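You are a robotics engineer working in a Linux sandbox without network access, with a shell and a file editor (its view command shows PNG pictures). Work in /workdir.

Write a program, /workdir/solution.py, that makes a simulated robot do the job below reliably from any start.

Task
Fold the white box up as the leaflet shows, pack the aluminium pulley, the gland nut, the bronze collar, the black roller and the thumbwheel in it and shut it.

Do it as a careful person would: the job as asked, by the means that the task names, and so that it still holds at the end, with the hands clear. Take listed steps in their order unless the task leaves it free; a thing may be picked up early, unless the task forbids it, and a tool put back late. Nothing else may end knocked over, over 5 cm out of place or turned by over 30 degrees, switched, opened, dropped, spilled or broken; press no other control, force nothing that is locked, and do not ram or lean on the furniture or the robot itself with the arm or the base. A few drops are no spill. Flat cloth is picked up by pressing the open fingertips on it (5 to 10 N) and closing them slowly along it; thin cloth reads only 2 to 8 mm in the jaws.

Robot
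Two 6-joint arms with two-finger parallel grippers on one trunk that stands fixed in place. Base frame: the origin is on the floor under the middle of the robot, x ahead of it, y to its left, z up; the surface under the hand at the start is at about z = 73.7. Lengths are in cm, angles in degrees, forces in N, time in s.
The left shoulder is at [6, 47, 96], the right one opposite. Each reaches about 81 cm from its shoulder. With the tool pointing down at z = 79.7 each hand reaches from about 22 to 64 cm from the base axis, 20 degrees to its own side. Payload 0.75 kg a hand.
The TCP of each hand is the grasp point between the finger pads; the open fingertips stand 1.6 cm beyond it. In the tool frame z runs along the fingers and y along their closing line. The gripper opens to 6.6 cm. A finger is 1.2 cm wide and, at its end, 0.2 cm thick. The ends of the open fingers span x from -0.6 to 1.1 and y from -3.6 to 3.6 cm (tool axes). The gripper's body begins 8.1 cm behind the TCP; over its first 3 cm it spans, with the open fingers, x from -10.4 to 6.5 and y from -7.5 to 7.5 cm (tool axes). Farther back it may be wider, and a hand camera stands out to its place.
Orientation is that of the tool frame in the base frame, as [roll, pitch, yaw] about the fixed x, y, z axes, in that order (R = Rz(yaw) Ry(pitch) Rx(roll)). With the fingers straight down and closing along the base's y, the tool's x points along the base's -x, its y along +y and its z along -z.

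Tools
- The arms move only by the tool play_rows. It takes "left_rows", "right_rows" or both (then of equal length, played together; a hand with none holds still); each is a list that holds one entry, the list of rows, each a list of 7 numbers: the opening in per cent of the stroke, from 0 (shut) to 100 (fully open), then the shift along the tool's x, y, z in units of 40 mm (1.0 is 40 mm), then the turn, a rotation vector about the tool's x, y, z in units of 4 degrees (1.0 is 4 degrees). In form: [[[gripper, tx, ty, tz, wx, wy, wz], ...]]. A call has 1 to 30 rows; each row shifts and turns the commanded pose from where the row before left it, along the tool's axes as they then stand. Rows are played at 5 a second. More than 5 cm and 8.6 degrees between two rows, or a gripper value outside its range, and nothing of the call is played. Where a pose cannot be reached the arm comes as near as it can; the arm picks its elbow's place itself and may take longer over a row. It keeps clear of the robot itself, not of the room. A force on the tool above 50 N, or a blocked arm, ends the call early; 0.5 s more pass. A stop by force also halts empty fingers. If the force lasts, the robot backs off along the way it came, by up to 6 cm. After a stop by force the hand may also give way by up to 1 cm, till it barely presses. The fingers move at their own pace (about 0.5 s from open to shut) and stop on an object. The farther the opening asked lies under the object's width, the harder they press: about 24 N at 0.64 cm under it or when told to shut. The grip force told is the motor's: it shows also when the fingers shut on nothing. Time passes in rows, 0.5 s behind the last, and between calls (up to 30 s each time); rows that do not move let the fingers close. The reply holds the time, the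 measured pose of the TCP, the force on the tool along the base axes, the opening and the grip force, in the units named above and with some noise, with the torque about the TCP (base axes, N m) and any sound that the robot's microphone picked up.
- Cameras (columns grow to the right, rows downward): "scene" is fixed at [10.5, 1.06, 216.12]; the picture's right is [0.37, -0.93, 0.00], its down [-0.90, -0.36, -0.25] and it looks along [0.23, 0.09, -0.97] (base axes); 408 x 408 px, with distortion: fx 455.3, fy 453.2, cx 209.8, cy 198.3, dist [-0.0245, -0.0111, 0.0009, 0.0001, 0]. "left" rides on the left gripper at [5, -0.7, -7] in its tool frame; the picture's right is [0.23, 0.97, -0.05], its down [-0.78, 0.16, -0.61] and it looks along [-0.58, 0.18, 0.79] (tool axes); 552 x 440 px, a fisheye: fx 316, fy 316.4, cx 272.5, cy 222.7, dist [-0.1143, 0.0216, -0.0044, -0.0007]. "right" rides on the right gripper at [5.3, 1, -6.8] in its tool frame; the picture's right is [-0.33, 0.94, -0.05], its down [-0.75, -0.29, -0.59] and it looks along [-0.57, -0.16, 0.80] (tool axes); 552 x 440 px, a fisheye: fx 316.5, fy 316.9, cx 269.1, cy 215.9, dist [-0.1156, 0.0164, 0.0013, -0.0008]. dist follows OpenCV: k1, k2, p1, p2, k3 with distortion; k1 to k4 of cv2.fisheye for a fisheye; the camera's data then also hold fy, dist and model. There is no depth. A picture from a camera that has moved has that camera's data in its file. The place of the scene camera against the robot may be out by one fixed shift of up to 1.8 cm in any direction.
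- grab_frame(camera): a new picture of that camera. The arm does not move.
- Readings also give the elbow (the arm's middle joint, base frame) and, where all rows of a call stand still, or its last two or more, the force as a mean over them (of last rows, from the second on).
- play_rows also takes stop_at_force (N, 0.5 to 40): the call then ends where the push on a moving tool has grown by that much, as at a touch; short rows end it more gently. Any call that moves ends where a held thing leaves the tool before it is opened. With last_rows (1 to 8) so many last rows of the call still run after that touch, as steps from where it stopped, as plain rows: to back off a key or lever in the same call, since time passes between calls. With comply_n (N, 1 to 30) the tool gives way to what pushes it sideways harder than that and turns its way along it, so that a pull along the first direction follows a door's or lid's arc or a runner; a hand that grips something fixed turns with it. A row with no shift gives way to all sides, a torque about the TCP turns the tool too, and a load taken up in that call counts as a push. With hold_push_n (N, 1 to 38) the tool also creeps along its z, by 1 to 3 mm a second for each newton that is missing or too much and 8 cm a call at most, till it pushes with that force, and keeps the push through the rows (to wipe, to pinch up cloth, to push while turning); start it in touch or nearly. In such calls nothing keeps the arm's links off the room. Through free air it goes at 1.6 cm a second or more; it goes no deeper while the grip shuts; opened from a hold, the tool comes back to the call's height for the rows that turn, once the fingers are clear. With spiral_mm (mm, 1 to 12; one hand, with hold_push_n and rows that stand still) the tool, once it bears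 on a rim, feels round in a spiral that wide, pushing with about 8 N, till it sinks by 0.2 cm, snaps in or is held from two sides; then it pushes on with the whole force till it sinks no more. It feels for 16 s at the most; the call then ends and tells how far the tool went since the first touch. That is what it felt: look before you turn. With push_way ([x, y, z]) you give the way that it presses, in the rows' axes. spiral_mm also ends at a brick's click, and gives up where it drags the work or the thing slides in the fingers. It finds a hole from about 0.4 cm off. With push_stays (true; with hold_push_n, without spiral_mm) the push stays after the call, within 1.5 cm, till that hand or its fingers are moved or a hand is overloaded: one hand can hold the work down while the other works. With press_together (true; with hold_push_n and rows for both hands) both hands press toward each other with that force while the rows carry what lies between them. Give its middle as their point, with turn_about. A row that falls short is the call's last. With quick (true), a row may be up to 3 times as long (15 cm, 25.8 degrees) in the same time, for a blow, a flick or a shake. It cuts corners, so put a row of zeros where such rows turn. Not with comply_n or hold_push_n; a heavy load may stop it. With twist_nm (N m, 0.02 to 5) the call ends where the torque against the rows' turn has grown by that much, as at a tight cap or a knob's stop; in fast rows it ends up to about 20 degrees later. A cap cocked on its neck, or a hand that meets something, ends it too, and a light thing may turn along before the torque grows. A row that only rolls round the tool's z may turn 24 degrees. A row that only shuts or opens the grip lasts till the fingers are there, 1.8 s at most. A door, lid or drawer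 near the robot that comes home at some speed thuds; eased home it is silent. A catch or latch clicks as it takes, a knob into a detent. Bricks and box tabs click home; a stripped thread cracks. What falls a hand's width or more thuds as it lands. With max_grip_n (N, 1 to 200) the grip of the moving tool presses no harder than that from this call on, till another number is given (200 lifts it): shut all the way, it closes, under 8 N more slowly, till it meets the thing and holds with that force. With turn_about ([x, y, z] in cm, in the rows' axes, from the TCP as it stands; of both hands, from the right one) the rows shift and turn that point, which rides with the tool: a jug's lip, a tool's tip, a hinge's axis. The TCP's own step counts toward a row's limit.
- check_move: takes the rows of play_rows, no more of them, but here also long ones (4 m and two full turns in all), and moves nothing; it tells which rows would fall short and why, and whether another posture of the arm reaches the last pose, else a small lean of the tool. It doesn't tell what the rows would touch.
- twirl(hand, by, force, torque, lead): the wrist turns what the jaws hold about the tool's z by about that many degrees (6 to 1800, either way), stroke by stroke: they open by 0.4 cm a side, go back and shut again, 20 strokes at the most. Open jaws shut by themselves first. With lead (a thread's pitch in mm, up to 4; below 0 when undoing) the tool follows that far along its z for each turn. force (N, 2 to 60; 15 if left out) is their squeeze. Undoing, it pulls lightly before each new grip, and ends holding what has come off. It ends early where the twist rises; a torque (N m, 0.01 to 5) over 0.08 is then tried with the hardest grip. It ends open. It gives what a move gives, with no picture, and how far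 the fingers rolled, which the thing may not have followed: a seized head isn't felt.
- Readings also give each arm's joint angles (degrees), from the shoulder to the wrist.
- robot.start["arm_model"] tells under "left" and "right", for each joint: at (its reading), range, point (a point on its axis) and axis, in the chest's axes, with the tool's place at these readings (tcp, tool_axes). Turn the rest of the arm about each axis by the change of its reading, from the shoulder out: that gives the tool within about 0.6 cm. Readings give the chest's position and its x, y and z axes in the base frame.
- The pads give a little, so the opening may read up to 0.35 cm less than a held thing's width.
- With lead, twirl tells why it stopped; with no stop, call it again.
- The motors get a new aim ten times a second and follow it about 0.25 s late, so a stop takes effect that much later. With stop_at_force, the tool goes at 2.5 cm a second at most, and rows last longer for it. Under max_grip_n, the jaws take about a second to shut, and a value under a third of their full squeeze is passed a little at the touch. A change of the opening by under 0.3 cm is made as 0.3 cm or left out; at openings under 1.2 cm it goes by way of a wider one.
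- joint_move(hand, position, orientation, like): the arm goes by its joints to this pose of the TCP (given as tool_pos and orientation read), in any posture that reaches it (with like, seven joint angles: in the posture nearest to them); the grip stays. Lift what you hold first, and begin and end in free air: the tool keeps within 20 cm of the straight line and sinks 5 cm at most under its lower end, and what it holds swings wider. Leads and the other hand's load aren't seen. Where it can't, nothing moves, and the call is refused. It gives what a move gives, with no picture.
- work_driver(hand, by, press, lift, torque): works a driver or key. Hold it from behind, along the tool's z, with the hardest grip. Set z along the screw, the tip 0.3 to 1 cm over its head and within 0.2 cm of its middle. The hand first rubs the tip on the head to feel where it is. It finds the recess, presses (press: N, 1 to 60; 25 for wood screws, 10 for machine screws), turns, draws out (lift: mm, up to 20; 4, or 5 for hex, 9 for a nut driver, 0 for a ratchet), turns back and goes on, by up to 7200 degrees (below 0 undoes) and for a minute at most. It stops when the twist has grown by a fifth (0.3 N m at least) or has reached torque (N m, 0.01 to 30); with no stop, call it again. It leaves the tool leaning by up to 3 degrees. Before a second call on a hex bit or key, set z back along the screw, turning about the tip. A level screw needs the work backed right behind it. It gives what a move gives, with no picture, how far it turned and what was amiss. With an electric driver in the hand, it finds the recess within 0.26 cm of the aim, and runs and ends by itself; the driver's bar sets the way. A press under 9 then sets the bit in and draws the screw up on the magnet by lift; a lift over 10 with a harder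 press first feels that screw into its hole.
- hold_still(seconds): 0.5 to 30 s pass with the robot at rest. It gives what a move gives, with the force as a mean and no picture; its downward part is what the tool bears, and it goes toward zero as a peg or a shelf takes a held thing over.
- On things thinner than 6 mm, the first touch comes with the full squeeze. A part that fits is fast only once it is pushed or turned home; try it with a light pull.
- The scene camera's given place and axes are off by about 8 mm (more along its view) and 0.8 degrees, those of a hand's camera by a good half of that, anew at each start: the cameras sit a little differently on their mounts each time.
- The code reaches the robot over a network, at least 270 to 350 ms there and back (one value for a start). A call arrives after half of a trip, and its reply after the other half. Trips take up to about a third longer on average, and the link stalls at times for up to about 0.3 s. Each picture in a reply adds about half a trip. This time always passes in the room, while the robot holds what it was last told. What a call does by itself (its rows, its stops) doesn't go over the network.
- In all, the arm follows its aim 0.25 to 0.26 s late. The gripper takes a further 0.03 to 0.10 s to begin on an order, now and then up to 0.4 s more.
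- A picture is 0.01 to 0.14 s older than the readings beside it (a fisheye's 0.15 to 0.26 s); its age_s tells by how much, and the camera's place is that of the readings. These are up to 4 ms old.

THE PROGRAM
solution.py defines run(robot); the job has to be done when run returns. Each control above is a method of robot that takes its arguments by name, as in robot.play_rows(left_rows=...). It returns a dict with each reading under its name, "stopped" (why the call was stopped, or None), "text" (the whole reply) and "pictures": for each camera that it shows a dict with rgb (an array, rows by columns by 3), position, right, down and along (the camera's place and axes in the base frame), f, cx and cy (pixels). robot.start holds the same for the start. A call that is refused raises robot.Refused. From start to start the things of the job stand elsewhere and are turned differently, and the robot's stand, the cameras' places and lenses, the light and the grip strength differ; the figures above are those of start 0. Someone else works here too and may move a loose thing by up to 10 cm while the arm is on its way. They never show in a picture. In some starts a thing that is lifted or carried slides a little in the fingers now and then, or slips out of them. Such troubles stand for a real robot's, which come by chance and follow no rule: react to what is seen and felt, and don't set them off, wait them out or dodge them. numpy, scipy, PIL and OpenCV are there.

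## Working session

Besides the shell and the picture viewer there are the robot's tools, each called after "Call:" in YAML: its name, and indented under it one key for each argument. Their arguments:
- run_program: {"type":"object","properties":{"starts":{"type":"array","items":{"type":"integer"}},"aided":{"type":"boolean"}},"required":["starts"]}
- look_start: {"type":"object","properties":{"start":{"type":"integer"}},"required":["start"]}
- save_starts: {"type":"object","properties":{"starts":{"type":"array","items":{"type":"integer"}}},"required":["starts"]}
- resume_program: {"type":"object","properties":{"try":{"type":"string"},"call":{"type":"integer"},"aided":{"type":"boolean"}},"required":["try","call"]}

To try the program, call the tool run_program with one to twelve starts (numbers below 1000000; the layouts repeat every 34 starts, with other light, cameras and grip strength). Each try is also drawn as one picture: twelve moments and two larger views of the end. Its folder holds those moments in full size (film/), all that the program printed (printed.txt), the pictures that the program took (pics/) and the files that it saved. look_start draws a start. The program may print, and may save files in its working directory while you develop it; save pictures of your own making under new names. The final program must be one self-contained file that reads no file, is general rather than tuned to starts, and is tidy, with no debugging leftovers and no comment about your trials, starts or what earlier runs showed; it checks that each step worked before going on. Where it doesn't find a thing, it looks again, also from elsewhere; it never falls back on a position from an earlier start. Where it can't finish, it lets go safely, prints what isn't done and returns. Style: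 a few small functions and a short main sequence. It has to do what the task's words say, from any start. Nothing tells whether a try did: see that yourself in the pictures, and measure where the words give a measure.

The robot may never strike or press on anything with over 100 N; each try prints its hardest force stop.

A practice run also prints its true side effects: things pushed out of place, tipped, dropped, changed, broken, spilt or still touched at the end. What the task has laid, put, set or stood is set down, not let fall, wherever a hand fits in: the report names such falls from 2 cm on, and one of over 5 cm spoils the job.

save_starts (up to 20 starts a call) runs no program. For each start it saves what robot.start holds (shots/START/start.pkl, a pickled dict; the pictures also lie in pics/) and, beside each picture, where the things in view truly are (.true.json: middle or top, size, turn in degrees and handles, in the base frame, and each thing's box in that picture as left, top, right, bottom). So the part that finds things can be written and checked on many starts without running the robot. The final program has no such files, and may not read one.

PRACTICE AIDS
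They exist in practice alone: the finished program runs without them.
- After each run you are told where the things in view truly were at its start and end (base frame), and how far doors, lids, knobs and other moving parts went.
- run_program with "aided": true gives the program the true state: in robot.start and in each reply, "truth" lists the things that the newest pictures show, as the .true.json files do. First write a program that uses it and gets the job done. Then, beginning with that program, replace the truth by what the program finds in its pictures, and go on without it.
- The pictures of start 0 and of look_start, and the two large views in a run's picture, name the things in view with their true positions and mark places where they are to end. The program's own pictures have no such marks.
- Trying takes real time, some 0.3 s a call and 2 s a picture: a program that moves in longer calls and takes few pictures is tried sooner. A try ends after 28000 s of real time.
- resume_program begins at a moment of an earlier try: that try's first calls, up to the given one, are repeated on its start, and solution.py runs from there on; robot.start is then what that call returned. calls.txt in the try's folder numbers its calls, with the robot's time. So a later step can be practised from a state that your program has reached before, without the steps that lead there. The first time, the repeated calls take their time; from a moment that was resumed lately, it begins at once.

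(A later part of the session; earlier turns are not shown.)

```bash
cd /workdir && cat src/2box.py src/4job.py
```

```text
def mirrored(half):
    return half + [(-x, y) for x, y in half[::-1]]


def rim(corners, step=3):
    """Points round a polygon, at most a step apart."""
    return np.concatenate([np.linspace(a, b, int(np.linalg.norm(b - a) / step) + 1, endpoint=False)
                           for a, b in zip(np.array(corners), np.roll(corners, -1, axis=0))])


# The blank in cm from the middle of its floor, x away from the robot and y toward the lid.
# Each panel: its parent, a point on its crease, the way from the crease outward, its outline.
PANELS = {
    'floor': (None, None, None, mirrored([(10.15, -8.15), (10.15, 8.15)])),
    'front wall': ('floor', (0, -8.15), -Y, mirrored([(10.3, -13.25), (10.3, -8.15)])),
    'wall top': ('front wall', (0, -13.25), -Y, mirrored([(10.0, -13.93), (10.0, -13.25)])),
    'inner wall': ('wall top', (0, -13.93), -Y, mirrored(
        [(4.0, -18.85), (4.1, -19.1), (7.3, -19.1), (7.4, -18.85), (9.7, -18.85), (9.95, -13.93)])),
    'back wall': ('floor', (0, 8.15), Y, mirrored([(10.15, 8.15), (10.15, 13.26)])),
    'lid': ('back wall', (0, 13.26), Y, mirrored([(9.8, 13.26), (9.8, 28.58)])),
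    'flap': ('lid', (0, 28.58), Y, mirrored([(9.2, 28.58), (8.2, 32.8)])),
}
for name, s in (('near', -1), ('far', 1)):
    PANELS[name + ' side'] = ('floor', (10.15 * s, 0), s * X, [
        (s * x, y) for x, y in [(10.15, -7.83), (15.27, -7.83), (15.27, 7.83), (10.15, 7.83)]])
    PANELS[name + ' front ear'] = (name + ' side', (12.7 * s, -7.83), -Y, [
        (s * x, y) for x, y in [(10.4, -13.7), (14.1, -13.7), (15.1, -11.9), (15.1, -7.83), (10.4, -7.83)]])
    PANELS[name + ' back ear'] = (name + ' side', (12.7 * s, 7.83), Y, [
        (s * x, y) for x, y in [(10.4, 7.83), (15.1, 7.83), (15.1, 11.8), (14.1, 13.55), (10.4, 13.55)]])
    PANELS[name + ' wing'] = ('lid', (9.7 * s, 22.3), s * X, [
        (s * x, y) for x, y in [(9.7, 13.7), (11.5, 14.6), (13, 16.25), (14.1, 18.55), (14.1, 26.3), (9.7, 27.8)]])
OUTLINE = mirrored([
    (4.0, -18.85), (4.1, -19.1), (7.3, -19.1), (7.4, -18.85), (9.7, -18.85), (9.95, -13.7), (14.1, -13.7), (15.1, -11.9),
    (15.1, -7.83), (15.27, -7.83), (15.27, 7.83), (15.1, 7.83), (15.1, 11.8), (14.1, 13.55), (9.7, 13.55), (11.5, 14.6),
    (13, 16.25), (14.1, 18.55), (14.1, 26.3), (9.7, 27.8), (9.7, 28.58), (9.2, 28.58), (8.2, 32.8)])
HALF_CARD = 0.15
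RIMS = {name: rim([(x, y, 0) for x, y in panel[3]]) for name, panel in PANELS.items()}
CUTS = {name: points[cdist(points[:, :2], rim(OUTLINE, 0.1)).min(axis=1) < 0.1] for name in PANELS for points in [rim(RIMS[name], 0.7)]}


class Box:
    """Where the blank lies and how far each of its creases is folded, in degrees."""

    def __init__(self, middle, yaw):
        self.middle, self.yaw = np.array(middle, float), yaw
        self.way = 1.0 if np.cos(yaw) > 0 else -1.0
        self.lid_hand, self.front_hand = list(SIDE)[::int(self.way)]
        self.fold = {name: 0.0 for name in PANELS}

    def axes(self):
        return turn(Z, self.yaw) * [self.way, 1, 1]

    def at(self, point):
        return self.middle + np.asarray(point) @ self.axes().T

    def local(self, point):
        return (point - self.middle) @ self.axes()

    def folded(self, name, flat, **fold):
        """Points of a panel, given as they lie in the flat blank, in the floor's axes."""
        parent, crease, out, _ = PANELS[name]
        if parent is None:
            return np.asarray(flat, float)
        crease, angle = np.array([*crease, 0]), np.radians(fold.get(name, self.fold[name]))
        return self.folded(parent, crease + (flat - crease) @ turn((out[1], -out[0], 0), angle).T, **fold)

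    def faces(self):
        """For each panel: points round its rim, and its normal."""
        for name, rim in RIMS.items():
            points = self.at(self.folded(name, np.r_[rim, [rim[0] + Z]]))
            yield points[:-1], points[-1] - points[0]

    def points(self):
        return np.concatenate([points for points, _ in self.faces()])

    def cuts(self):
        """Points along the card's cut edges."""
        return self.at(np.concatenate([self.folded(name, points) for name, points in CUTS.items()]))

    def place(self):
        return np.array([*self.middle[:2], self.yaw])

    def moved(self, place, fold=()):
        """The same box at another place (x, y, yaw), with some folds changed."""
        box = copy.copy(self)
        box.middle, box.yaw, box.fold = np.array([*place[:2], self.middle[2]]), place[2], self.fold | dict(fold)
        return box


# Balls (middle in tool axes from the fingertips, radius) that cover the open gripper and its cameras.
HAND = np.array([(x, s * y, z, r) for x, y, z, r in [(0, 3.4, -0.5, 0.5), (-0.1, 3.8, -2, 0.9), (-0.3, 4.2, -4, 1.3),
                                                     (-0.5, 5.2, -8, 2.2), (0, 5.4, -11.2, 2.2)] for s in (1, -1)]
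                + [(4.8, 0, -9.2, 1.8), (-8, 0, -11.8, 3), (-4, 0, -13.5, 3), (0, 0, -15, 4), (0, 0, -21.5, 4.5)])
# First views of the table: the fingertips' x and y, and how far the fingers lean ahead and inward.
SURVEY = [(28, 46, -3, 0), (42, 44, 15, 0), (40, 18, 28, 10), (33, 15, 6, 12), (29, 14, -8, 8)]


def balls(path):
    return np.concatenate([to['tip'] + HAND[:, :3] @ to['R'].T for to in path]), np.tile(HAND[:, 3], len(path))


def gap(these, those):
    """The least distance between two sets of balls."""
    return (cdist(these[0], those[0]) - np.reshape(these[1], (-1, 1)) - those[1]).min()


def leaning(way, tilt):
    return way * sind(tilt) - Z * cosd(tilt)


def outward(hand, point):
    return unit((point - SHOULDER[hand]) * [1, 1, 0])


def nearer_hand(point):
    return 'left' if point[1] > 0 else 'right'


class Job:
    """The hands, and what their cameras have found of the box, the parts, the table and the leaflet."""

    def __init__(self, robot):
        self.robot, self.hands = robot, Hands(robot)
        self.camera = {hand: Camera(arm, self.picture(hand)) for hand, arm in self.hands.arm.items()}

    def picture(self, hand):
        return self.robot.grab_frame(camera=hand)['pictures'][hand]

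    def snap(self, hand, to):
        self.hands.go(hand, to)
        self.hands.open(hand)
        return self.camera[hand].view(self.picture(hand))

    def room(self, hand, path):
        """What a path has left, in cm, from each of the arm's limits, from the leaflet and from the robot's stand."""
        points, radii = balls(path)
        stand = ((points - [17.8, 0, 84]) @ np.array([X, unit([0.15, 0, 1])]).T).max(axis=1)
        return [*self.hands.arm[hand].slack(path), (self.leaflet.gap(points) - radii).min(), (stand - radii).min()]

    def survey_views(self):
        views = {}
        for hand, s in SIDE.items():
            self.hands.park(OTHER[hand])
            views[hand] = [self.snap(hand, dict(tip=np.array([x, s * y, 106.0]), R=frame([sind(ahead), -s * sind(inward), -1], -X)))
                           for x, y, ahead, inward in SURVEY]
            self.hands.park(hand)
        return views

    def close_poses(self, hand, count=6):
        """Poses that look at the blank from close by, with the arm's joints as different as they can be."""
        chance, arm, camera, poses = np.random.default_rng(0), self.hands.arm[hand], self.camera[hand], []
        for x, y, swing, tilt, roll in chance.uniform([-4, -5, -1, 5, -2.3], [4, 18, 1, 55, 2.3], (500, 5)):
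            target = self.box.at([x, y, 0])
            way = turn(Z, swing) @ outward(hand, target)
            R = frame(leaning(way, tilt), -way) @ turn(Z, roll)
            to = dict(tip=target - R @ (28 * camera.aim + camera.mount.place), R=R)
            if to['tip'][2] > target[2] + 11 and min(self.room(hand, [to])) > 3 and self.leaflet.gap(to['tip'][None]) > 18:
                poses.append((arm.joints_for(**to), to))
        chosen = poses[:1]
        while len(chosen) < min(count, len(poses)):
            chosen.append(max(poses, key=lambda pose: min(np.linalg.norm(pose[0] - q) for q, _ in chosen)))
        return [to for _, to in sorted(chosen, key=lambda pose: pose[0][5])]

    def study(self, views):
        for hand, own in views.items():
            if self.camera[hand].learn(own) < 0.7:
                raise Stuck(f'the {hand} camera does not show its fingers')
        return [self.camera[hand].read(view) for hand, own in views.items() for view in own]

    def survey(self):
        """Find everything on the table, and calibrate the arms against the flat blank."""
        taken, arms = self.survey_views(), self.hands.arm.values()
        views = self.study(taken)
        self.box = find_blank(views, 74)
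        errors, share = calibrate(arms, views, self.box, np.zeros(22), (40, 30, 20, 12, 6, 3))
        if share < 0.8:
            raise Stuck('the flat box is not to be seen')
        self.leaflet = Leaflet(views, self.box)
        for hand in SIDE:
            taken[hand] = taken[hand] + [self.snap(hand, to) for to in self.close_poses(hand)]
            self.hands.park(hand)
        calibrate(arms, self.study(taken), self.box, errors, (30, 15, 8, 4, 3, 3))
        self.leaflet, self.table = Leaflet(views, self.box), find_table(views, self.box)
        self.ground = self.box.middle[2] - HALF_CARD
        self.parts = find_parts(views, [48, 0, self.ground], (30, 62), 0.2)

    def lookout(self, hand, target, height):
        """The steepest view of a point from a height for which the hand has room."""
        camera, (tip, R) = self.camera[hand], self.hands.arm[OTHER[hand]].goal
        others = balls([dict(tip=tip, R=R)]), (self.box.points(), 0)

        def pose(tilt):
            R = frame(leaning(outward(hand, target), tilt), -X)
            sight = R @ camera.aim
            return dict(tip=target + sight * height / sight[2] - R @ camera.mount.place, R=R)
        return max(map(pose, range(0, 50, 5)),
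                   key=lambda to: min(2, *self.room(hand, [to]), *[gap(balls([to]), other) - 4 for other in others]))

    def view_of(self, hand, target, height):
        return self.camera[hand].read(self.snap(hand, self.lookout(hand, target, height)))

    def view_of_box(self, hand):
        return self.view_of(hand, self.box.at([0, 12 if hand == self.box.lid_hand else -2, 0]), 41)

    def look(self, hoped=()):
        """Find the box again with both hands' cameras, and whether some folds have come out as hoped."""
        views = []
        for hand in SIDE:
            self.hands.park(OTHER[hand])
            views.append(self.view_of_box(hand))
            self.hands.park(hand)
        loose = [name for name in ('near side', 'far side', 'back wall', 'lid') if self.box.fold[name]]
        guesses = [self.box.moved(self.box.place(), hoped)] + [self.box] * bool(hoped)
        self.box = max((track(views, self.leaflet, guess, loose, hoped) for guess in guesses), key=lambda fit: fit[1])[0]

    def glance(self, hand):
        """Find the box again while the other hand holds it."""
        before = self.box.middle
        self.box = track([self.view_of_box(hand)], self.leaflet, self.box)[0]
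        if np.linalg.norm(self.box.middle - before) > 1.5:
            raise Stuck('the box has moved')

    def find_part(self, name):
        """Look at a part from close by; if it is not where it was, look over the whole table."""
        for _ in range(2):
            if name in self.parts:
                spot = self.parts.pop(name)
                self.hands.park(OTHER[nearer_hand(spot)])
                self.parts |= find_parts([self.view_of(nearer_hand(spot), spot, 27)], spot, (12, 12), 0.33)
                if name in self.parts:
                    return self.parts[name]
            views = [self.camera[hand].read(view) for hand, own in self.survey_views().items() for view in own]
            self.parts |= find_parts(views, [48, 0, self.ground], (30, 62), 0.2)
        raise Stuck(f'the {name} is not to be seen')


def best_place(job, box, plan):
    """The nearest place for the box at which it and the paths of plan(box) have room, and how much they have."""
    shape = (box.points() - box.middle) @ box.axes()

    def room(place):
        trial = box.moved(place)
        points = trial.at(shape)
        return np.r_[np.ravel([job.room(*work) for work in plan(trial).items()]), job.leaflet.gap(points).min(),
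                     points[:, 0].min() - 12, job.table.inside(trial.at([[-4, -6, 0], [-4, 8, 0]]))]

    def settle(first):
        def cramp(d):
            left = room(here + d * scale)
            return np.r_[np.minimum(left - 2.2, 0), 3 * np.minimum(left - 0.8, 0), 0.04 * d]
        place = here + least_squares(cramp, first, ftol=0.01, x_scale=5).x * scale
        return place, room(place).min()
    here, scale = box.place(), np.array([1, 1, 0.05])
    best = here, room(here).min()
    for first in ([0, 0, 0], [0, -10, 6], [0, 10, -6], [0, -10, -6], [0, 10, 6]):
        if best[1] < 0.9:
            found = settle(first)
            best = found if found[1] > best[1] + 0.3 else best
    DEV['room'] = room(best[0])  # dev
    return best


def toward_box(box, hand):
    return -Y if hand == box.lid_hand else Y


def waypoint(box, point, z, x, grip=100, finger=0 * X, push=0 * X):
    """Puts the lowest corner of the fingertips, or of the pad on the side `finger`, at a point of the box."""
    A = box.axes()
    R = frame(A @ z, A @ x)
    corner = -0.49 * np.clip(R[2, 0] * 5, -1, 1) * R[:, 0] + np.sign(R[:, 1] @ A @ finger) * 0.033 * grip * R[:, 1]
    return dict(tip=box.at(point) - corner, R=R, grip=grip, push=A @ push)


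def hold_path(box, hand, spot, force=30):
    """Down from above until the fingertips press on a spot of the blank; steeper and wider between upright walls."""
    walled = box.fold['front wall'] > 45 and hand == box.front_hand
    distance = np.linalg.norm((box.at([*spot, 0]) - SHOULDER[hand])[:2])
    way, tilt = toward_box(box, hand), min(20 if walled else 38, np.interp(distance, [35, 54], [0, 38]))
    return [waypoint(box, [*spot, z], leaning(way, tilt), -way, grip=100 if walled else 50, push=-f * Z)
            for z, f in ((10, 0), (0.7, 0), (HALF_CARD, force))]
```

```bash
cd /workdir && cat src/5fold.py
```

```text
CREASE_MOMENT = 1.5


def at_rest(angle):
    """Where a crease comes to rest after it was folded this far."""
    return max(0.0, 0.59 * (angle - 11.5))


def against_holder(job, hand, path):
    """One hand follows a path while the other pushes back; the box goes where the holding hand goes."""
    holder = job.hands.arm[OTHER[hand]]
    before = holder.pose()[0]
    job.hands.play({hand: path, holder.hand: [dict(push=holder.push * Z - to['push'] * [0.8, 0.8, 0]) for to in path]})
    job.box.middle[:2] += (holder.pose()[0] - before)[:2]


class Arc:
    """The way of one fingertip round a crease that lies on the table."""

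    def __init__(self, box, hand, name, along, reach, lean, tilt=0, depth=1.1, moment=None):
        self.box, self.hand, self.reach, self.lean, self.tilt, self.depth = box, hand, reach, lean, tilt, depth
        _, crease, self.out, outline = PANELS[name]
        self.side = toward_box(box, hand) if self.out[0] else X
        self.hinge = np.array([*crease, 0]) + along * np.abs(self.side)
        self.moment = moment or CREASE_MOMENT * np.ptp(np.array(outline) @ self.side[:2])

    def radial(self, angle):
        return self.out * cosd(angle) + Z * sind(angle)

    def at(self, angle, beyond=0.0, up=0.0, push=0 * Z):
        z = -cosd(self.tilt) * self.radial(90 - self.lean) + sind(self.tilt) * self.side
        point = self.hinge + (self.reach + beyond) * self.radial(angle) + up * Z
        return waypoint(self.box, point, z, -self.side, finger=self.out, push=push)

    def behind(self, angle, force=0.0):
        """The fingertip on the panel's outer face, pushing it round."""
        return self.at(angle, np.interp(angle, [0, 50], [-0.3 - 0.2 * self.depth, -self.depth]), push=force * self.radial(angle + 90))

    def onto_edge(self, force):
        """Down to the table just off the flat panel, and in against its edge."""
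        return [self.at(0, 0.5, 9), self.at(0, 0.5, 0.3), self.at(0, 0.5, -0.12, -3 * Z),
                self.at(0, 0.2, -0.12, -2.5 * Z - 3 * self.out), self.at(0, 0, -0.12, -2.5 * Z - force * self.out)]

    def outline(self, angle):
        return [self.at(0, 0.5, 10), self.at(0, 1.3)] + [self.behind(a) for a in np.linspace(0, angle, 4)[1:]]


def grips(box):
    """Ways to take hold of the box: by an upright side or, while it is flat, by two opposite edges between both hands."""
    def pinch(side, tilt):
        return {box.front_hand: [waypoint(box, [PANELS[side][1][0], -4, z], leaning(Y, tilt), -Y, grip)
                                 for z, grip in [(12, 100)] + [(3, 100)] * 3 + [(3, 0)] * 3]}

    def squeeze(x, front, back, tilt):
        ends = Arc(box, box.front_hand, 'front wall', x, front, 12, tilt), Arc(box, box.lid_hand, 'back wall', x, back, 12, tilt)
        return {arc.hand: arc.onto_edge(7) + [arc.at(0, 0, 0.4, -6 * arc.out)] for arc in ends}
    return ([pinch(side, tilt) for tilt in (15, 33, 45) for side in ('near side', 'far side') if box.fold[side] > 70]
            or [squeeze(*edges, tilt) for edges in ((0, 10.7, 24.65), (13.4, 5.55, 5.4), (-13.4, 5.55, 5.4)) for tilt in (0, 20)])


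def slide_box(job, place):
    boxes = [job.box.moved(p) for p in np.linspace(job.box.place(), place, 6)]
    way = max(zip(*map(grips, boxes)), key=lambda way: np.min([job.room(*work) for paths in way for work in paths.items()], initial=2))
    log('   grip room', np.min([job.room(*work) for paths in way for work in paths.items()], axis=0))  # dev
    for hand, path in way[0].items():
        job.hands.go(hand, path[0])
    job.hands.play(way[0])
    job.hands.play({hand: [paths[hand][-1] for paths in way] for hand in way[0]}, step=1)
    job.box = boxes[-1]
    job.hands.play({hand: path[::-1] for hand, path in way[-1].items()})


def lift_edge(job, arc, force, top):
    """Press a pad against a flat panel's edge and carry the edge up until the crease has taken a set."""
    lift = 0.8 * arc.moment / arc.reach
    against_holder(job, arc.hand, arc.onto_edge(force))
    against_holder(job, arc.hand, [
        arc.at(a, 0, -0.1, lift * min(a / 10, 1) * arc.radial(a + 90) - force * arc.radial(a))
        for a in np.linspace(0, top, 10)] + [arc.at(top, 0.2), arc.at(top, 1.3), arc.at(top / 2, 1.3)])


def push_round(job, hand, pose, angles, force):
    """Follow pose(angle, force) through the angles, adding force wherever the fingertip lags."""
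    arm, most = job.hands.arm[hand], 2 * force + 12
    for i, (a, b) in enumerate(zip(angles + angles[-1:] * 4, angles[1:] + angles[-1:] * 4)):
        against_holder(job, hand, [pose(t, force) for t in np.linspace(a, b, int((b - a) / 8) + 2)[1:]])
        way = pose(b, 1)['push']
        lag = (pose(b, 0)['tip'] - arm.pose()[0]) @ way
        if i >= len(angles) - 2 and lag < 0.3:
            break
        force = np.clip(force + 0.9 * lag / arm.give(way), 0, most)
    return force


def fold_over(job, arc, angle):
    """Get under a raised edge and fold the panel over by an angle."""
    low, rest = 15 / arc.reach, at_rest(angle)
    job.hands.play({arc.hand: [arc.at(low, 1.3), arc.behind(low)]})
    angles = [*np.linspace(low, 0.85 * angle, 5), angle]
    force = push_round(job, arc.hand, arc.behind, angles, arc.moment / (arc.reach - arc.depth))
    back = rest - 60 / arc.reach
    against_holder(job, arc.hand, [arc.behind(a, force * max(0, a - rest) / (angle - rest))
                                   for a in np.linspace(angle, back, 9)] + [arc.at(back, 1.5), arc.at(back, 1.5, 4)])


def side_arc(box, name):
    return Arc(box, box.front_hand, name, along=-3, reach=5.12, lean=12, tilt=32 if name == 'far side' else 16)


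def side_path(box, name):
    return side_arc(box, name).outline(162)


def raise_side(job, name, attempt):
    arc = side_arc(job.box, name)
    if job.box.fold[name] < 12:
        lift_edge(job, arc, 18 + 2.5 * attempt, 42)
    fold_over(job, arc, 162)


def on_panel(box, name, point, z, x, grip, fold):
    """A waypoint, given in the flat blank's axes, that rides on a panel."""
    p, z, x = box.at(box.folded(name, np.array(point) + np.array([0 * X, z, x]), **fold))
    return dict(tip=p, R=frame(z - p, x - p), grip=grip, push=0 * Z)


def roll_path(at, first, top, rest, pause):
    """Shut the fingers on a panel, roll it round its crease, keep it there a while and let it go at rest."""
    path = [at(first, 0) | dict(pause=0.6)] + [at(a, 0) for a in np.linspace(first, top, 12)[1:]]
    path += [at(top, 0) | dict(pause=pause)] + [at(a, 0) for a in np.linspace(top, rest, 6)[1:]]
    return path + [at(rest, 50) | dict(pause=0.4), at(rest, 50, 6.5)]


def ear_path(box, name):
    side, (x, _), out, _ = PANELS[name]
    s, now = np.sign(x), box.fold[name]

    def at(angle, grip, up=0.0):
        return on_panel(box, name, (13.5 + up) * s * X + 11.6 * out, -s * X, s * out, grip, {name: angle, side: 88.5})
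    first = max(now, 0)
    bent = first + 0.6 * (now - first)
    take = [to | dict(R=at(first, 0)['R']) for to in (at(bent, 100, 7), at(bent, 100), at((bent + first) / 2, 60))]
    return take + roll_path(at, first, 163, 86, 0)


def front_arcs(box):
    return Arc(box, box.front_hand, 'wall top', 0, 5.6, 20), Arc(box, box.front_hand, 'front wall', 0, 10.4, 35, depth=2.8)


def roll_pose(box, angle, force):
    """The inner finger on the inner wall, which stands at an angle to the table: near its crease, then wiping down it."""
    front = np.interp(angle, [20, 122, 190, 250], [0, 88, 88, 89])
    fold = {'front wall': front, 'wall top': min(max(angle - front - 35, 0.35 * (angle - front)), 92)}
    fold['inner wall'] = angle - sum(fold.values())
    point = box.folded('inner wall', np.array([0, np.interp(angle, [205, 230, 248], [-15.9, -16.5, -18.6]), -0.2]), **fold)
    way = np.interp(angle, [45, 120, 150, 180, 230, 248], [35, 110, 160, 188, 202, 220])
    z = leaning(Y, np.interp(angle, [195, 245], [35, 0]))
    return waypoint(box, point, z, -X, 55, finger=Y, push=force * (Y * sind(way) + Z * cosd(way)))


def latch_pose(box, y, z, force=0.0, down=0.0):
    return waypoint(box, [0, y, z], -Z, -X, 55, finger=Y, push=-force * Y - down * Z)


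def seating_path(box):
    """Down with both fingertips on the top of the double wall, and up again."""
    return [waypoint(box, [0, -7.5, z], -Z, -Y, push=-f * Z) for z, f in ((9, 0), (5.9, 0), (5.4, 32), (5.4, 32), (5.9, 0), (9, 0))]


def front_path(box, _):
    top, wall = front_arcs(box)
    return top.outline(50) + wall.outline(90) + [roll_pose(box, a, 0) for a in (45, 120, 180, 248)] + seating_path(box)[:2]


def stand_front_wall(job, attempt):
    """Raise the front wall till the inner wall lies over the ears, with the inner finger on it."""
    box, hand = job.box, job.box.front_hand
    (top, wall), roll = front_arcs(box), functools.partial(roll_pose, box)
    if sum(box.fold[name] for name in FRONT) > 120:
        outer = Arc(box, hand, 'front wall', 0, 5.1, 35, depth=1.6)
        job.hands.play({hand: [outer.at(15, 5, 9), outer.at(15, 5), outer.behind(35)]})
        force = push_round(job, hand, outer.behind, [35, 65, 86], 2)
        return job.hands.play({hand: [waypoint(box, [0, -8.4, 3.5], leaning(Y, 35), -X, g, -Y, force * Y) for g in (85, 70, 55, 55)]})
    if box.fold['front wall'] < 25:
        lift_edge(job, top, 18 + 2 * attempt, 50)
        fold_over(job, wall, 90)
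    first, away = roll(45, 0), box.axes() @ -Y
    job.hands.play({hand: [dict(first, tip=first['tip'] + 4.5 * away + up * Z) for up in (9, 0)] + [first]})
    push_round(job, hand, roll, [45, 120], 5)
    push_round(job, hand, roll, [120, 150, 185], 9)


def latch_inner_wall(job):
    """Push the inner wall's foot along the floor, and its tabs down into their slots."""
    hands, box, hand = job.hands, job.box, job.box.front_hand
    clicks, force, before = hands.clicks, 5, 0
    for _ in range(12):
        y = box.local(hands.arm[hand].pose()[0])[1] + hands.arm[hand].width / 2
        if y < -7.1 or hands.clicks > clicks:
            break
        force, before = min(force + 4 * (before - y < 0.25), 24), y
        against_holder(job, hand, [latch_pose(box, y - 0.3, 0.8, force, -0.1 * force)])
    against_holder(job, hand, [latch_pose(box, y - 0.2, 0.8, 16), *[latch_pose(box, y - 0.2, 0.5, 16, 10)] * 3])
    against_holder(job, hand, [latch_pose(box, y, 0.6), latch_pose(box, y + 1, 1), latch_pose(box, y + 1, 9)])
    if hands.clicks == clicks:
        hands.follow(hand, seating_path(box))


def close_front(job, _, attempt):
    clicks = job.hands.clicks
    stand_front_wall(job, attempt)
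    push_round(job, job.box.front_hand, functools.partial(roll_pose, job.box), [185, 205, 220, 232, 240, 248], 11)
    latch_inner_wall(job)
    return job.hands.clicks > clicks


def flap_pose(box, wall, lid, flap, grip=0, back=0.0, inside=0.0):
    return on_panel(box, 'flap', [0, 30.4 + back, inside], -Y, -X, grip, {'back wall': wall, 'lid': lid, 'flap': flap})


def flap_arc(box):
    return Arc(box, box.lid_hand, 'flap', 0, 4.22, 25, moment=5)


def lid_path(box, _):
    """Get under the flap's raised edge, lift the lid, take it by the flap and pull the back wall up with it."""
    arc = Arc(box, box.lid_hand, 'lid', 0, 19.54, 25)
    path = [arc.at(0, 0.5, 10), arc.at(1.5, 1.3)]
    path += [arc.at(a, np.interp(a, [1.5, 8, 25, 55], [-0.5, -1.4, -1.5, -2.4])) for a in (1.5, 8, 16, 25, 35, 45, 55, 65)]
    path += [flap_pose(box, 0, 65, 8, g, inside=0.031 * g) for g in (100, 80, 60, 40, 20)]
    path += [flap_pose(box, 0, 65, 8) | dict(pause=0.6)]
    up = [flap_pose(box, b, np.interp(b, [0, 70], [65, 16]), 0) for b in np.linspace(10, 86, 8)]
    path += [to | dict(push=-7 * to['R'][:, 2]) for to in up]
    path += [path[-1] | dict(pause=4)] + [flap_pose(box, b, 18, 0) for b in (70, 54)]
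    return path + [flap_pose(box, 54, 18, 0, 70) | dict(pause=0.6), flap_pose(box, 54, 18, 0, 70, 6)]


def raise_lid(job, name, attempt):
    if job.box.folded('flap', 32.8 * Y)[2] < 0.8:
        lift_edge(job, flap_arc(job.box), 16 + 2 * attempt, 48)
    job.hands.follow(job.box.lid_hand, lid_path(job.box, name)[1:])


def wing_path(box, name):
    out, now = PANELS[name][2], max(box.fold[name], 0)

    def at(angle, grip, up=0.0):
        return on_panel(box, name, 13 * out + (25.3 + up) * Y, -Y * cosd(27) - out * sind(27), -out, grip, {name: angle})
    wide = 100 if now < 45 else 60
    return [at(now, wide, 6), at(now, wide)] + roll_path(at, now, 158, 88, 5)


def flap_path(box, name):
    """The lid is dipped toward the end of the roll, to give the wrist room."""
    wall, lid, now, rest = box.fold['back wall'], box.fold['lid'], max(box.fold[name], 0), 73

    def at(angle, grip, back=0.0):
        return flap_pose(box, np.interp(angle, [rest, 130], [wall, 10]), np.interp(angle, [rest, 130], [lid, 8]), angle, grip, back)
    return [at(now, 100, 7), at(now, 100)] + roll_path(at, now, 130, rest, 6)


def wrench_pose(box, lid, force=0.0):
    """The lower finger on the back wall, the upper one on the lid, which is folded by an angle."""
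    low = np.array([0, 8.3, 4.0])
    way, out = -Y * sind(lid) + Z * cosd(lid), Y * cosd(lid) + Z * sind(lid)
    start = np.array([0, 8.15, 5.11]) + 0.15 * out - low
    across = unit(start + way * (np.sqrt(6.6 ** 2 - (start @ out) ** 2) - start @ way))
    return waypoint(box, low + 3.3 * across, np.cross(X, across), -X, push=-force * out)


def front_pose(box, y, z, force=0.0):
    """The leading corners of both fingertips at a place before the box."""
    return waypoint(box, [0, y - 0.49, z - 0.85], leaning(Y, 60), -Y, push=force * Y)


def tuck_pose(box, lid, flap, force=0.0):
    _, y, z = box.folded('flap', np.array([0, 30.8, -0.15]), **{'back wall': 90, 'lid': lid, 'flap': flap})
    return front_pose(box, y, z, force)


def stop_path(box, _):
    return [front_pose(box, -12, 12), front_pose(box, -11, 4.3), front_pose(box, -8.3, 4.3)]


def sweep_path(box, _):
    """In under the lid from behind, which stands it and the back wall up, and on round the lid's crease."""
    path = [waypoint(box, [0, y, z], -Y * cosd(a) - Z * sind(a), -X, g) for y, z, a, g in
            ((33, 18, 25, 0), (33, 7.5, 12, 0), (20, 8, 12, 0), (14, 8.5, 16, 0), (11, 8, 20, 40), (9.5, 7, 22, 100))]
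    return path + [wrench_pose(box, 35, 3), wrench_pose(box, 90)]


def shut_lid(job, name, _):
    hands, box = job.hands, job.box
    back, front = box.lid_hand, box.front_hand
    hands.follow(back, sweep_path(box, name)[:-1])
    force = push_round(job, back, functools.partial(wrench_pose, box), [35, 50, 64], 4)
    hands.play({front: [front_pose(box, -12, 4.3), front_pose(box, -12, 9), tuck_pose(box, 64, 50)]})
    for lid, flap, push in ((64, 75, 0), (64, 95, 3), (64, 112, 6), (71, 106, 5), (78, 99, 4), (78, 99, 4)):
        hands.play({back: [wrench_pose(box, lid, force)], front: [tuck_pose(box, lid, flap, push)]}, step=0.5)
    hands.play({back: [wrench_pose(box, 83, force + 2)]})
    hands.play({front: [front_pose(box, -11, 7)]})
    hands.play({back: [wrench_pose(box, 90, force), wrench_pose(box, 90, 10)]}, wait=20)
    hands.let_go(back)


# A step of the leaflet. The hand at the lid's end (or else the front's) goes to the start of path(box, panel) and does
# work(job, panel, attempt), or just follows the path, while the other one has followed hold(box, hand). The folds should
# come to rest as in result; the step is done when those of its panels add up to least.
Step = namedtuple('Step', 'panels at_lid hold path work result least')


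def pressing(x, y):
    return functools.partial(hold_path, spot=(x, y))


FRONT = ('front wall', 'wall top', 'inner wall')
FOLDS = [
    *[Step([f'{end} side'], False, pressing(x, -2.5), side_path, raise_side,
           {f'{end} side': 90, f'{end} front ear': -40, f'{end} back ear': -40}, 80) for end, x in (('far', -5), ('near', 5))],
    *[Step([ear], 'back' in ear, pressing(0, -16 if 'back' in ear else 16), ear_path, None, {ear: 82}, 55)
      for ear in ('near front ear', 'near back ear', 'far back ear', 'far front ear')],
    Step(FRONT, False, pressing(0, 5), front_path, close_front, dict.fromkeys(FRONT, 90), 240),
    Step(['back wall', 'lid'], True, pressing(0, -2.5), lid_path, raise_lid, {'back wall': 30, 'lid': 20}, 30),
    *[Step([wing], True, pressing(0, -2.5), wing_path, None, {wing: 90}, 78) for wing in ('far wing', 'near wing')],
    Step(['flap'], True, pressing(0, -2.5), flap_path, None, {'flap': 75}, 55),
]
SHUT = Step(['back wall', 'lid'], True, stop_path, sweep_path, shut_lid, {'back wall': 89, 'lid': 92}, 172)


def worker(step, box):
    return box.lid_hand if step.at_lid else box.front_hand


def step_paths(step, box):
    hand = worker(step, box)
    return {hand: step.path(box, step.panels[0]), OTHER[hand]: step.hold(box, OTHER[hand])[1:]}
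```

```bash
cd /workdir && cat src/6pack.py && cat mk.sh final.sh mkx.py dev/y1.py dev/cheat.py dev/wrap.py
```

```text
PACKING_TILT = 18


def grasp_pose(spot, heading, tilt, height=0.0):
    """Fingers on both sides of a part at a spot, leaning toward a heading."""
    way = X * cosd(heading) + Y * sind(heading)
    return dict(tip=spot + (height + 0.35 + 0.49 * abs(sind(tilt))) * Z + 0.8 * sind(tilt) * way, R=frame(leaning(way, tilt), -way))


def heading_of(way):
    return np.degrees(np.arctan2(way[1], way[0]))


def best_heading(job, hand, name, spot, tilt):
    """The heading at which the open hand has room round a part at a spot on the table, or None."""
    others = [(job.box.points(), 0.5)] + [([at + Z], PARTS[other][0] + 0.3) for other, at in job.parts.items() if other != name]

    def room(heading):
        path = [grasp_pose(spot, heading, tilt, height) for height in (0, 4, 9)]
        return min(1.5, *job.room(hand, path), *[gap(balls(path), other) for other in others])
    heading = max(heading_of(outward(hand, spot)) + np.array(sorted(range(-90, 91, 15), key=abs)), key=room)
    return heading if room(heading) > 0.2 else None


def carry_path(job, source, target, tilt):
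    """Up from one grasp (spot and heading), just over whatever of the box lies between, and down to another."""
    line, points = np.linspace(np.r_[source], np.r_[target], 16), job.box.points()
    tops = (points[:, 2] - np.maximum(cdist(line[:, :2], points[:, :2]) - 9, 0)).max(axis=1, initial=job.ground)
    return ([grasp_pose(*source, tilt)] + [grasp_pose(p[:3], p[3], tilt, top + 3 - p[2]) for p, top in zip(line, tops)]
            + [grasp_pose(*target, tilt, 1.5), grasp_pose(*target, tilt)])


def move_part(job, hand, name, path):
    hands, arm = job.hands, job.hands.arm[hand]
    first, last = (to | dict(tip=to['tip'] + 9 * Z, grip=100) for to in (path[0], path[-1]))
    hands.run_path(hand, [first, path[0] | dict(grip=100, pause=0), path[0] | dict(grip=0, pause=0.8)])
    if not -0.6 < arm.width - 2 * PARTS[name][0] < 1.3:
        raise Stuck(f'the {name} is not well between the fingers')
    hands.follow(hand, path[1:-1] + [path[-1] | dict(grip=0, pause=0.4)], step=2.5)
    hands.move(hand, grip=min(100, (arm.width + 1.1) / 0.066), wait=4)
    hands.move(hand, tip=last['tip'])


def work_area(job, plans):
    """The ground that the box and the low parts of the hands will sweep in some plans, each with its folds."""
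    box, points = job.box, []
    for plan, result in plans:
        place = best_place(job, box, plan)[0]
        points += [box.moved(p).points() for p in np.linspace(box.place(), place, 3)]
        middles, radii = balls(sum(plan(box.moved(place)).values(), []))
        points.append(middles[middles[:, 2] - radii < job.ground + 3])
        box = box.moved(place, result)
    return Area(np.concatenate(points))


def set_aside(job, name, area):
    """Put a part down within easy reach and well clear of an area."""
    spot = job.find_part(name)
    hand, spots = nearer_hand(spot), level(job.ground, GRID[::4, ::4]).reshape(-1, 3)
    apart = cdist(spots, [SHOULDER[hand] * [1, 1, 0.77]] + [at for other, at in job.parts.items() if other != name])
    spots = spots[(job.table.inside(spots) > 4.5) & (job.leaflet.gap(spots) > 7) & (apart.min(axis=1) > 7.5)
                  & (apart[:, 0] < 61) & (spots[:, 0] > 27)]
    spots = spots[np.argsort(np.maximum(area.inside(spots), -12) + 0.05 * np.linalg.norm(spots - spot, axis=1))]
    for tilt in (PACKING_TILT, 5, 30, -10, 42, -25):
        heading = best_heading(job, hand, name, spot, tilt)
        for target in spots[:40 * (heading is not None)]:
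            end = best_heading(job, hand, name, target, tilt)
            if end is not None and min(job.room(hand, path := carry_path(job, (spot, heading), (target, end), tilt))) > 0.2:
                move_part(job, hand, name, path)
                job.parts[name] = target
                return job.hands.park(hand)
    raise Stuck(f'the {name} cannot be taken where it lies')


def make_room(job, plans, movable=PARTS):
    """Set parts aside and slide the box till the first of the plans can be carried out."""
    for _ in range(4):
        area, margin = work_area(job, plans[:1]), 4.5 + 0.2 * np.ptp(job.box.points()[:, 2])
        in_way = [name for name in movable if name in job.parts and area.inside([job.parts[name]]) > -margin]
        for name in in_way:
            persist(job, set_aside, name, work_area(job, plans))
        place = best_place(job, job.box, plans[0][0])[0]
        if np.all(place == job.box.place()):
            return
        slide_box(job, place)
        job.look()


def persist(job, action, *details):
    """Try an action again, from parked hands, when it gets stuck."""
    for left in (3, 2, 1, 0):
        try:
            return action(job, *details)
        except Stuck as trouble:
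            log('   STUCK', trouble)  # dev
            if not left:
                raise
            job.hands.retreat()
            job.look()


def seat(box, hand, name):
    return box.at([*PARTS[name][3], HALF_CARD]), heading_of(box.axes() @ toward_box(box, hand))


def packing_paths(box):
    return {hand: [grasp_pose(*seat(box, hand, name), PACKING_TILT, height) for name in PARTS
                   for height in (0, 19 if hand == box.lid_hand else 10)] for hand in SIDE}


def pack(job, name):
    spot = job.find_part(name)
    if best_heading(job, nearer_hand(spot), name, spot, PACKING_TILT) is None:
        set_aside(job, name, Area(job.box.points()))
        spot = job.find_part(name)
    hand = nearer_hand(spot)
    heading = best_heading(job, hand, name, spot, PACKING_TILT)
    if heading is None:
        raise Stuck(f'the {name} cannot be taken where it lies')
    path = carry_path(job, (spot, heading), seat(job.box, hand, name), PACKING_TILT)
    move_part(job, hand, name, path)
    job.hands.play({hand: [path[-3]]})
    job.hands.park(hand)
    job.look()


def plan_of(step):
    return functools.partial(step_paths, step), step.result


def fold(job, step, attempt):
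    hands, hand, name = job.hands, worker(step, job.box), step.panels[0]
    hands.run_path(OTHER[hand], step.hold(job.box, OTHER[hand]))
    job.glance(hand)
    hands.go(hand, step.path(job.box, name)[0])
    if step.work:
        step.work(job, name, attempt)
    else:
        hands.follow(hand, step.path(job.box, name))
    hands.park(hand)
    hands.let_go(OTHER[hand])


def carry_out(job, step, later=(), movable=PARTS):
    """Do a step of the leaflet, look at what came of it, and do it again if need be."""
    for attempt in range(5):
        try:
            make_room(job, [plan_of(s) for s in (step, *later)], movable)
            fold(job, step, attempt)
        except Stuck as trouble:
            log('   STUCK', trouble)  # dev
            job.hands.retreat()
        job.look(step.result)
        if sum(job.box.fold[name] for name in step.panels) >= step.least:
            return
    raise Stuck(f'the {step.panels[-1]} does not stay folded')


def run(robot):
    job = Job(robot)
    try:
        job.survey()
        for i, step in enumerate(FOLDS):
            carry_out(job, step, FOLDS[i + 1:] + [SHUT])
        persist(job, make_room, [(packing_paths, {}), plan_of(SHUT)])
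        for name in PARTS:
            persist(job, pack, name)
        carry_out(job, SHUT, movable=())
    except Stuck as trouble:
        job.hands.retreat()
        print(f'Not done: {trouble}.')
#!/bin/bash
cd /workdir; cat src/[1-9]*.py dev/devlog.py dev/wrap.py "$@" > solution.py && python -c "import ast;ast.parse(open('solution.py').read())"
#!/bin/bash
cd /workdir; cat src/[1-9]*.py | grep -v '# dev$' > solution.py && python -c "import ast;ast.parse(open('solution.py').read())"; grep -n 'DEV\|log(' solution.py | grep -v np.log; wc solution.py
# mkx.py EXPERIMENT_FILE STARTS... : dev build that skips the survey by using saved calibrations
import sys,pickle,glob,base64,zlib,subprocess,numpy as np
D={}
for s in sys.argv[2:]:
    s,_,t=s.partition('@')
    for d in sorted(glob.glob(f'/workdir/runs/*_start{s}'))[::-1]:
        try: l=pickle.load(open(d+'/looks.pkl','rb'))
        except Exception: continue
        if l['kind']=='survey': break
    for c in l['camera'].values(): c['clear']=c['clear'].astype(np.uint8)
    D[s]=dict(state=l['state'],camera=l['camera'],frames=l['frames'])
blob=base64.b85encode(zlib.compress(pickle.dumps(D)))
open('/workdir/tmp/blob.py','w').write(f'''
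import base64, zlib
SAVED = pickle.loads(zlib.decompress(base64.b85decode({blob!r})))
def revive(o):
    if isinstance(o, dict):
        d = {{k: revive(v) for k, v in o.items() if k != '__class__'}}
        if '__class__' in o: c = globals()[o['__class__']]; x = c.__new__(c); x.__dict__.update(d); return x
        return d
    return type(o)(revive(v) for v in o) if isinstance(o, (list, tuple)) else o
def restore(robot):
    job = Job(robot); truth(robot.grab_frame(camera='scene'))
    DEV['start'] = s = min(SAVED, key=lambda s: np.abs(np.array(SAVED[s]['frames'][0]) - TRUTH['box']).sum())
    l = revive(SAVED[s]); job.__dict__.update(l['state']); DEV['frames'] = l['frames']
    for h, c in l['camera'].items():
        a = job.hands.arm[h]; a.offset, a.tilt, a.shift = c.arm.offset, c.arm.tilt, c.arm.shift; a.goal = a.pose(); c.arm = a; c.clear = c.clear.astype(np.float32)
    job.camera = l['camera']; see(job)
    job.parts.update({{n: np.r_[mine(DEV[n]['centre'])[:2], job.ground] for n in PARTS if n in DEV}})
    DEV['H'] = job.hands; log('## 0 survey z', job.box.middle[2])
    return job
def see(job):
    truth(job.robot.grab_frame(camera='scene'))
    DEV['box'] = job.box = job.box.moved(mine(TRUTH['box'], TRUTH['box'][3]), {{n: TRUTH.get(k, 0) * (abs(TRUTH.get(k, 0)) > 1.5) for n, k in true_names(job.box).items()}})
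def run(robot):
    try: experiment(restore(robot))
    except Exception: log('## CRASH', traceback.format_exc()); print(traceback.format_exc()[-600:])
    log('###', clock(), 'END')
''')
subprocess.run(['/workdir/mk.sh','dev/cheat.py','tmp/blob.py',sys.argv[1]])
def note(job, hand, label, *keys):
    a, b = job.hands.arm[hand], job.box; p, R = a.pose(); A = b.axes()
    o = job.hands.arm[OTHER[hand]]
    log('@', label, 'goal', vec(b.local(a.goal[0])[1:]), 'e', vec((p - a.goal[0]) @ A), 'rot', vec(np.degrees(rotvec(R @ a.goal[1].T)) @ A, 1), 'push', vec(a.push @ A, 0), 'F', vec(a.force @ A, 0), f'w{a.width:.2f}', 'h', vec(b.local(o.pose()[0])[1:]), *[f'{k}={TRUTH[k]}' for k in keys])
def experiment(job):
    hands = job.hands; hand = job.box.lid_hand
    hands.park(hand); hands.run_path(OTHER[hand], hold_path(job.box, OTHER[hand], (0, -2.5))); job.glance(hand)
    arc = flap_arc(job.box); holder = hands.arm[OTHER[hand]]
    for force in (16,):
        path = arc.onto_edge(force); hands.go(hand, path[0])
        path += [arc.at(a, 0, -0.1, 0.95 * min(a / 10, 1) * arc.radial(a + 90) - force * arc.radial(a)) for a in (0, 2, 4, 6, 9, 12, 16, 20, 26, 32, 40, 48)] + [arc.at(48, 1.5), arc.at(48, 1.5, 5)]
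        for i, to in enumerate(path):
            hands.play({hand: [to], holder.hand: [dict(push=holder.push * Z - to['push'] * [0.8, 0.8, 0])]})
            note(job, hand, i, 'B', 'Lid', 'Fl')
def cheat(r, job, *a): job.box.fold.update({n: TRUTH[k] * (abs(TRUTH[k]) > 1.5) for n, k in true_names(job.box).items()})
wrap(Job, 'look', None, cheat)

import time, traceback
def clock(): return f"{DEV['H'].reply['time_s']:.0f}" if 'H' in DEV else '0'
def true_names(box):
    a, b = ('near', 'far') if box.way > 0 else ('far', 'near')
    return {n.replace('lid wing', 'wing').replace('lid flap', 'flap').replace('left', a).replace('right', b): k for n, k in SHORT.items()}
def mine(p, yaw=0):
    t, m = DEV['frames']; d = m[2] - np.radians(t[3])
    return np.r_[m[:2] + turn(Z, d)[:2, :2] @ (np.array(p[:2]) - t[:2]), np.radians(yaw) + d]
def compare(job):
    b = DEV['box'] = job.box; o = 'box' + vec(b.place() * [1, 1, 57.3], 1)
    if 'frames' in DEV:
        e = b.place() - mine(TRUTH['box'], TRUTH['box'][3]); e[2] = (np.degrees(e[2]) + 180) % 360 - 180
        o += ' err' + vec(e, 1)
    return o + ' ' + ' '.join(f"{k}={b.fold[n]:.0f}" + (f"/{TRUTH[k]:.0f}" if k in TRUTH else '') for n, k in true_names(b).items()
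                              if abs(b.fold[n] - TRUTH.get(k, b.fold[n])) > 7 or n in DEV.get('panels', ()) or n in ('back wall', 'lid') and b.fold[n])
def wrap(owner, name, before=None, after=None):
    f = owner[name] if isinstance(owner, dict) else getattr(owner, name)
    def g(*a, **k):
        if before: before(*a, **k)
        t = time.process_time(); r = f(*a, **k); DEV['cpu'] = f'cpu{time.process_time() - t:.1f}'
        if after: after(r, *a, **k)
        return r
    if isinstance(owner, dict): owner[name] = g
    else: setattr(owner, name, g)
def dev_picture(self, hand):
    r = self.robot.grab_frame(camera=hand); truth(r); DEV['pic'] = DEV.get('pic', 0) + 1
    DEV.setdefault('pics', []).append((hand, r['pictures'][hand]))
    return r['pictures'][hand]
Job.picture = dev_picture
def save(kind, job, **more):
    if DEV.get('dry'): return
    state = {k: v for k, v in job.__dict__.items() if k not in ('robot', 'hands', 'camera')}
    pics = [(h, dict(p, rgb=cv2.imencode('.png', p['rgb'])[1])) for h, p in DEV.pop('pics', [])]
    with open('looks.pkl', 'ab') as f:
        pickle.dump(plain(dict(kind=kind, t=clock(), state=state, pics=pics, truth=dict(TRUTH), things={n: DEV[n] for n in PARTS if n in DEV}, frames=DEV.get('frames'), **more)), f)
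def plain(o):
    if isinstance(o, dict): return {k: plain(v) for k, v in o.items()}
    if isinstance(o, (list, tuple)): return type(o)(plain(v) for v in o)
    if type(o).__name__ in ('Box', 'Leaflet', 'Area', 'Camera', 'Arm', 'View'): return {'__class__': type(o).__name__, **plain({k: v for k, v in o.__dict__.items() if not (type(o).__name__ == 'View' and np.ndim(v) > 1 and len(v) > 9)})}
    return o
def after_survey(r, job):
    if 'box' in TRUTH:
        truth(job.robot.grab_frame(camera='scene')); DEV['frames'] = TRUTH['box'], job.box.place()
    log('##', clock(), 'survey', compare(job), TRUTH.get('box'), f'z {job.box.middle[2]:.2f} rms {np.median(np.abs(DEV.get("miss", [[0]])[0])):.2f}', 'leaf', vec(job.leaflet.foot, 0), DEV['cpu'], *[part(job, n) for n in job.parts])
    save('survey', job, camera=job.camera)
def part(job, n):
    return n.split()[-1] + vec(job.parts[n][:2], 0) + ('e' + vec(job.parts[n][:2] - mine(DEV[n]['centre'])[:2], 1) if 'frames' in DEV and n in DEV else '')
def before_look(job, *a, **k): DEV['before'] = job.box.moved(job.box.place()); DEV['quiet'] = 1
def after_look(kind):
    def f(r, job, *a, **k):
        DEV['quiet'] = DEV.get('dry'); log('##', clock(), kind, f"p{DEV.get('pic')}", compare(job), DEV['cpu'], DEV.pop('note', '')); save(kind, job, before=DEV['before'], args=a)
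    return f
def after_part(r, job, n, *a):
    log('##', clock(), 'part', part(job, n) if n in job.parts else n, DEV['cpu'], DEV.pop('note', '')); save('part', job, name=n)
def before_step(job, step, *a, **k): DEV['panels'] = step.panels; log('###', clock(), 'STEP', step.panels[0])
G = globals()
wrap(Job, 'survey', lambda job: DEV.update(quiet=1), after_survey)
wrap(Job, 'look', before_look, after_look('look'))
wrap(Job, 'glance', before_look, after_look('glance'))
wrap(Job, 'find_part', None, after_part)
wrap(G, 'carry_out', before_step)
wrap(G, 'slide_box', lambda job, place: log('##', clock(), 'slide', vec(place * [1, 1, 57.3], 1), f"room {DEV['room'].min():.1f}"))
wrap(G, 'move_part', lambda job, hand, name, path: log('##', clock(), 'move', name, hand, vec(path[0]['tip'], 0), vec(path[-1]['tip'], 0), f"tilt {np.degrees(np.arccos(-path[0]['R'][2, 2])):.0f}"))
real_run = run
def run(robot):
    truth(robot.start)
    try: real_run(robot)
    except Exception: log('## CRASH', traceback.format_exc()); print(traceback.format_exc()[-600:])
    log('###', clock(), 'END')
```

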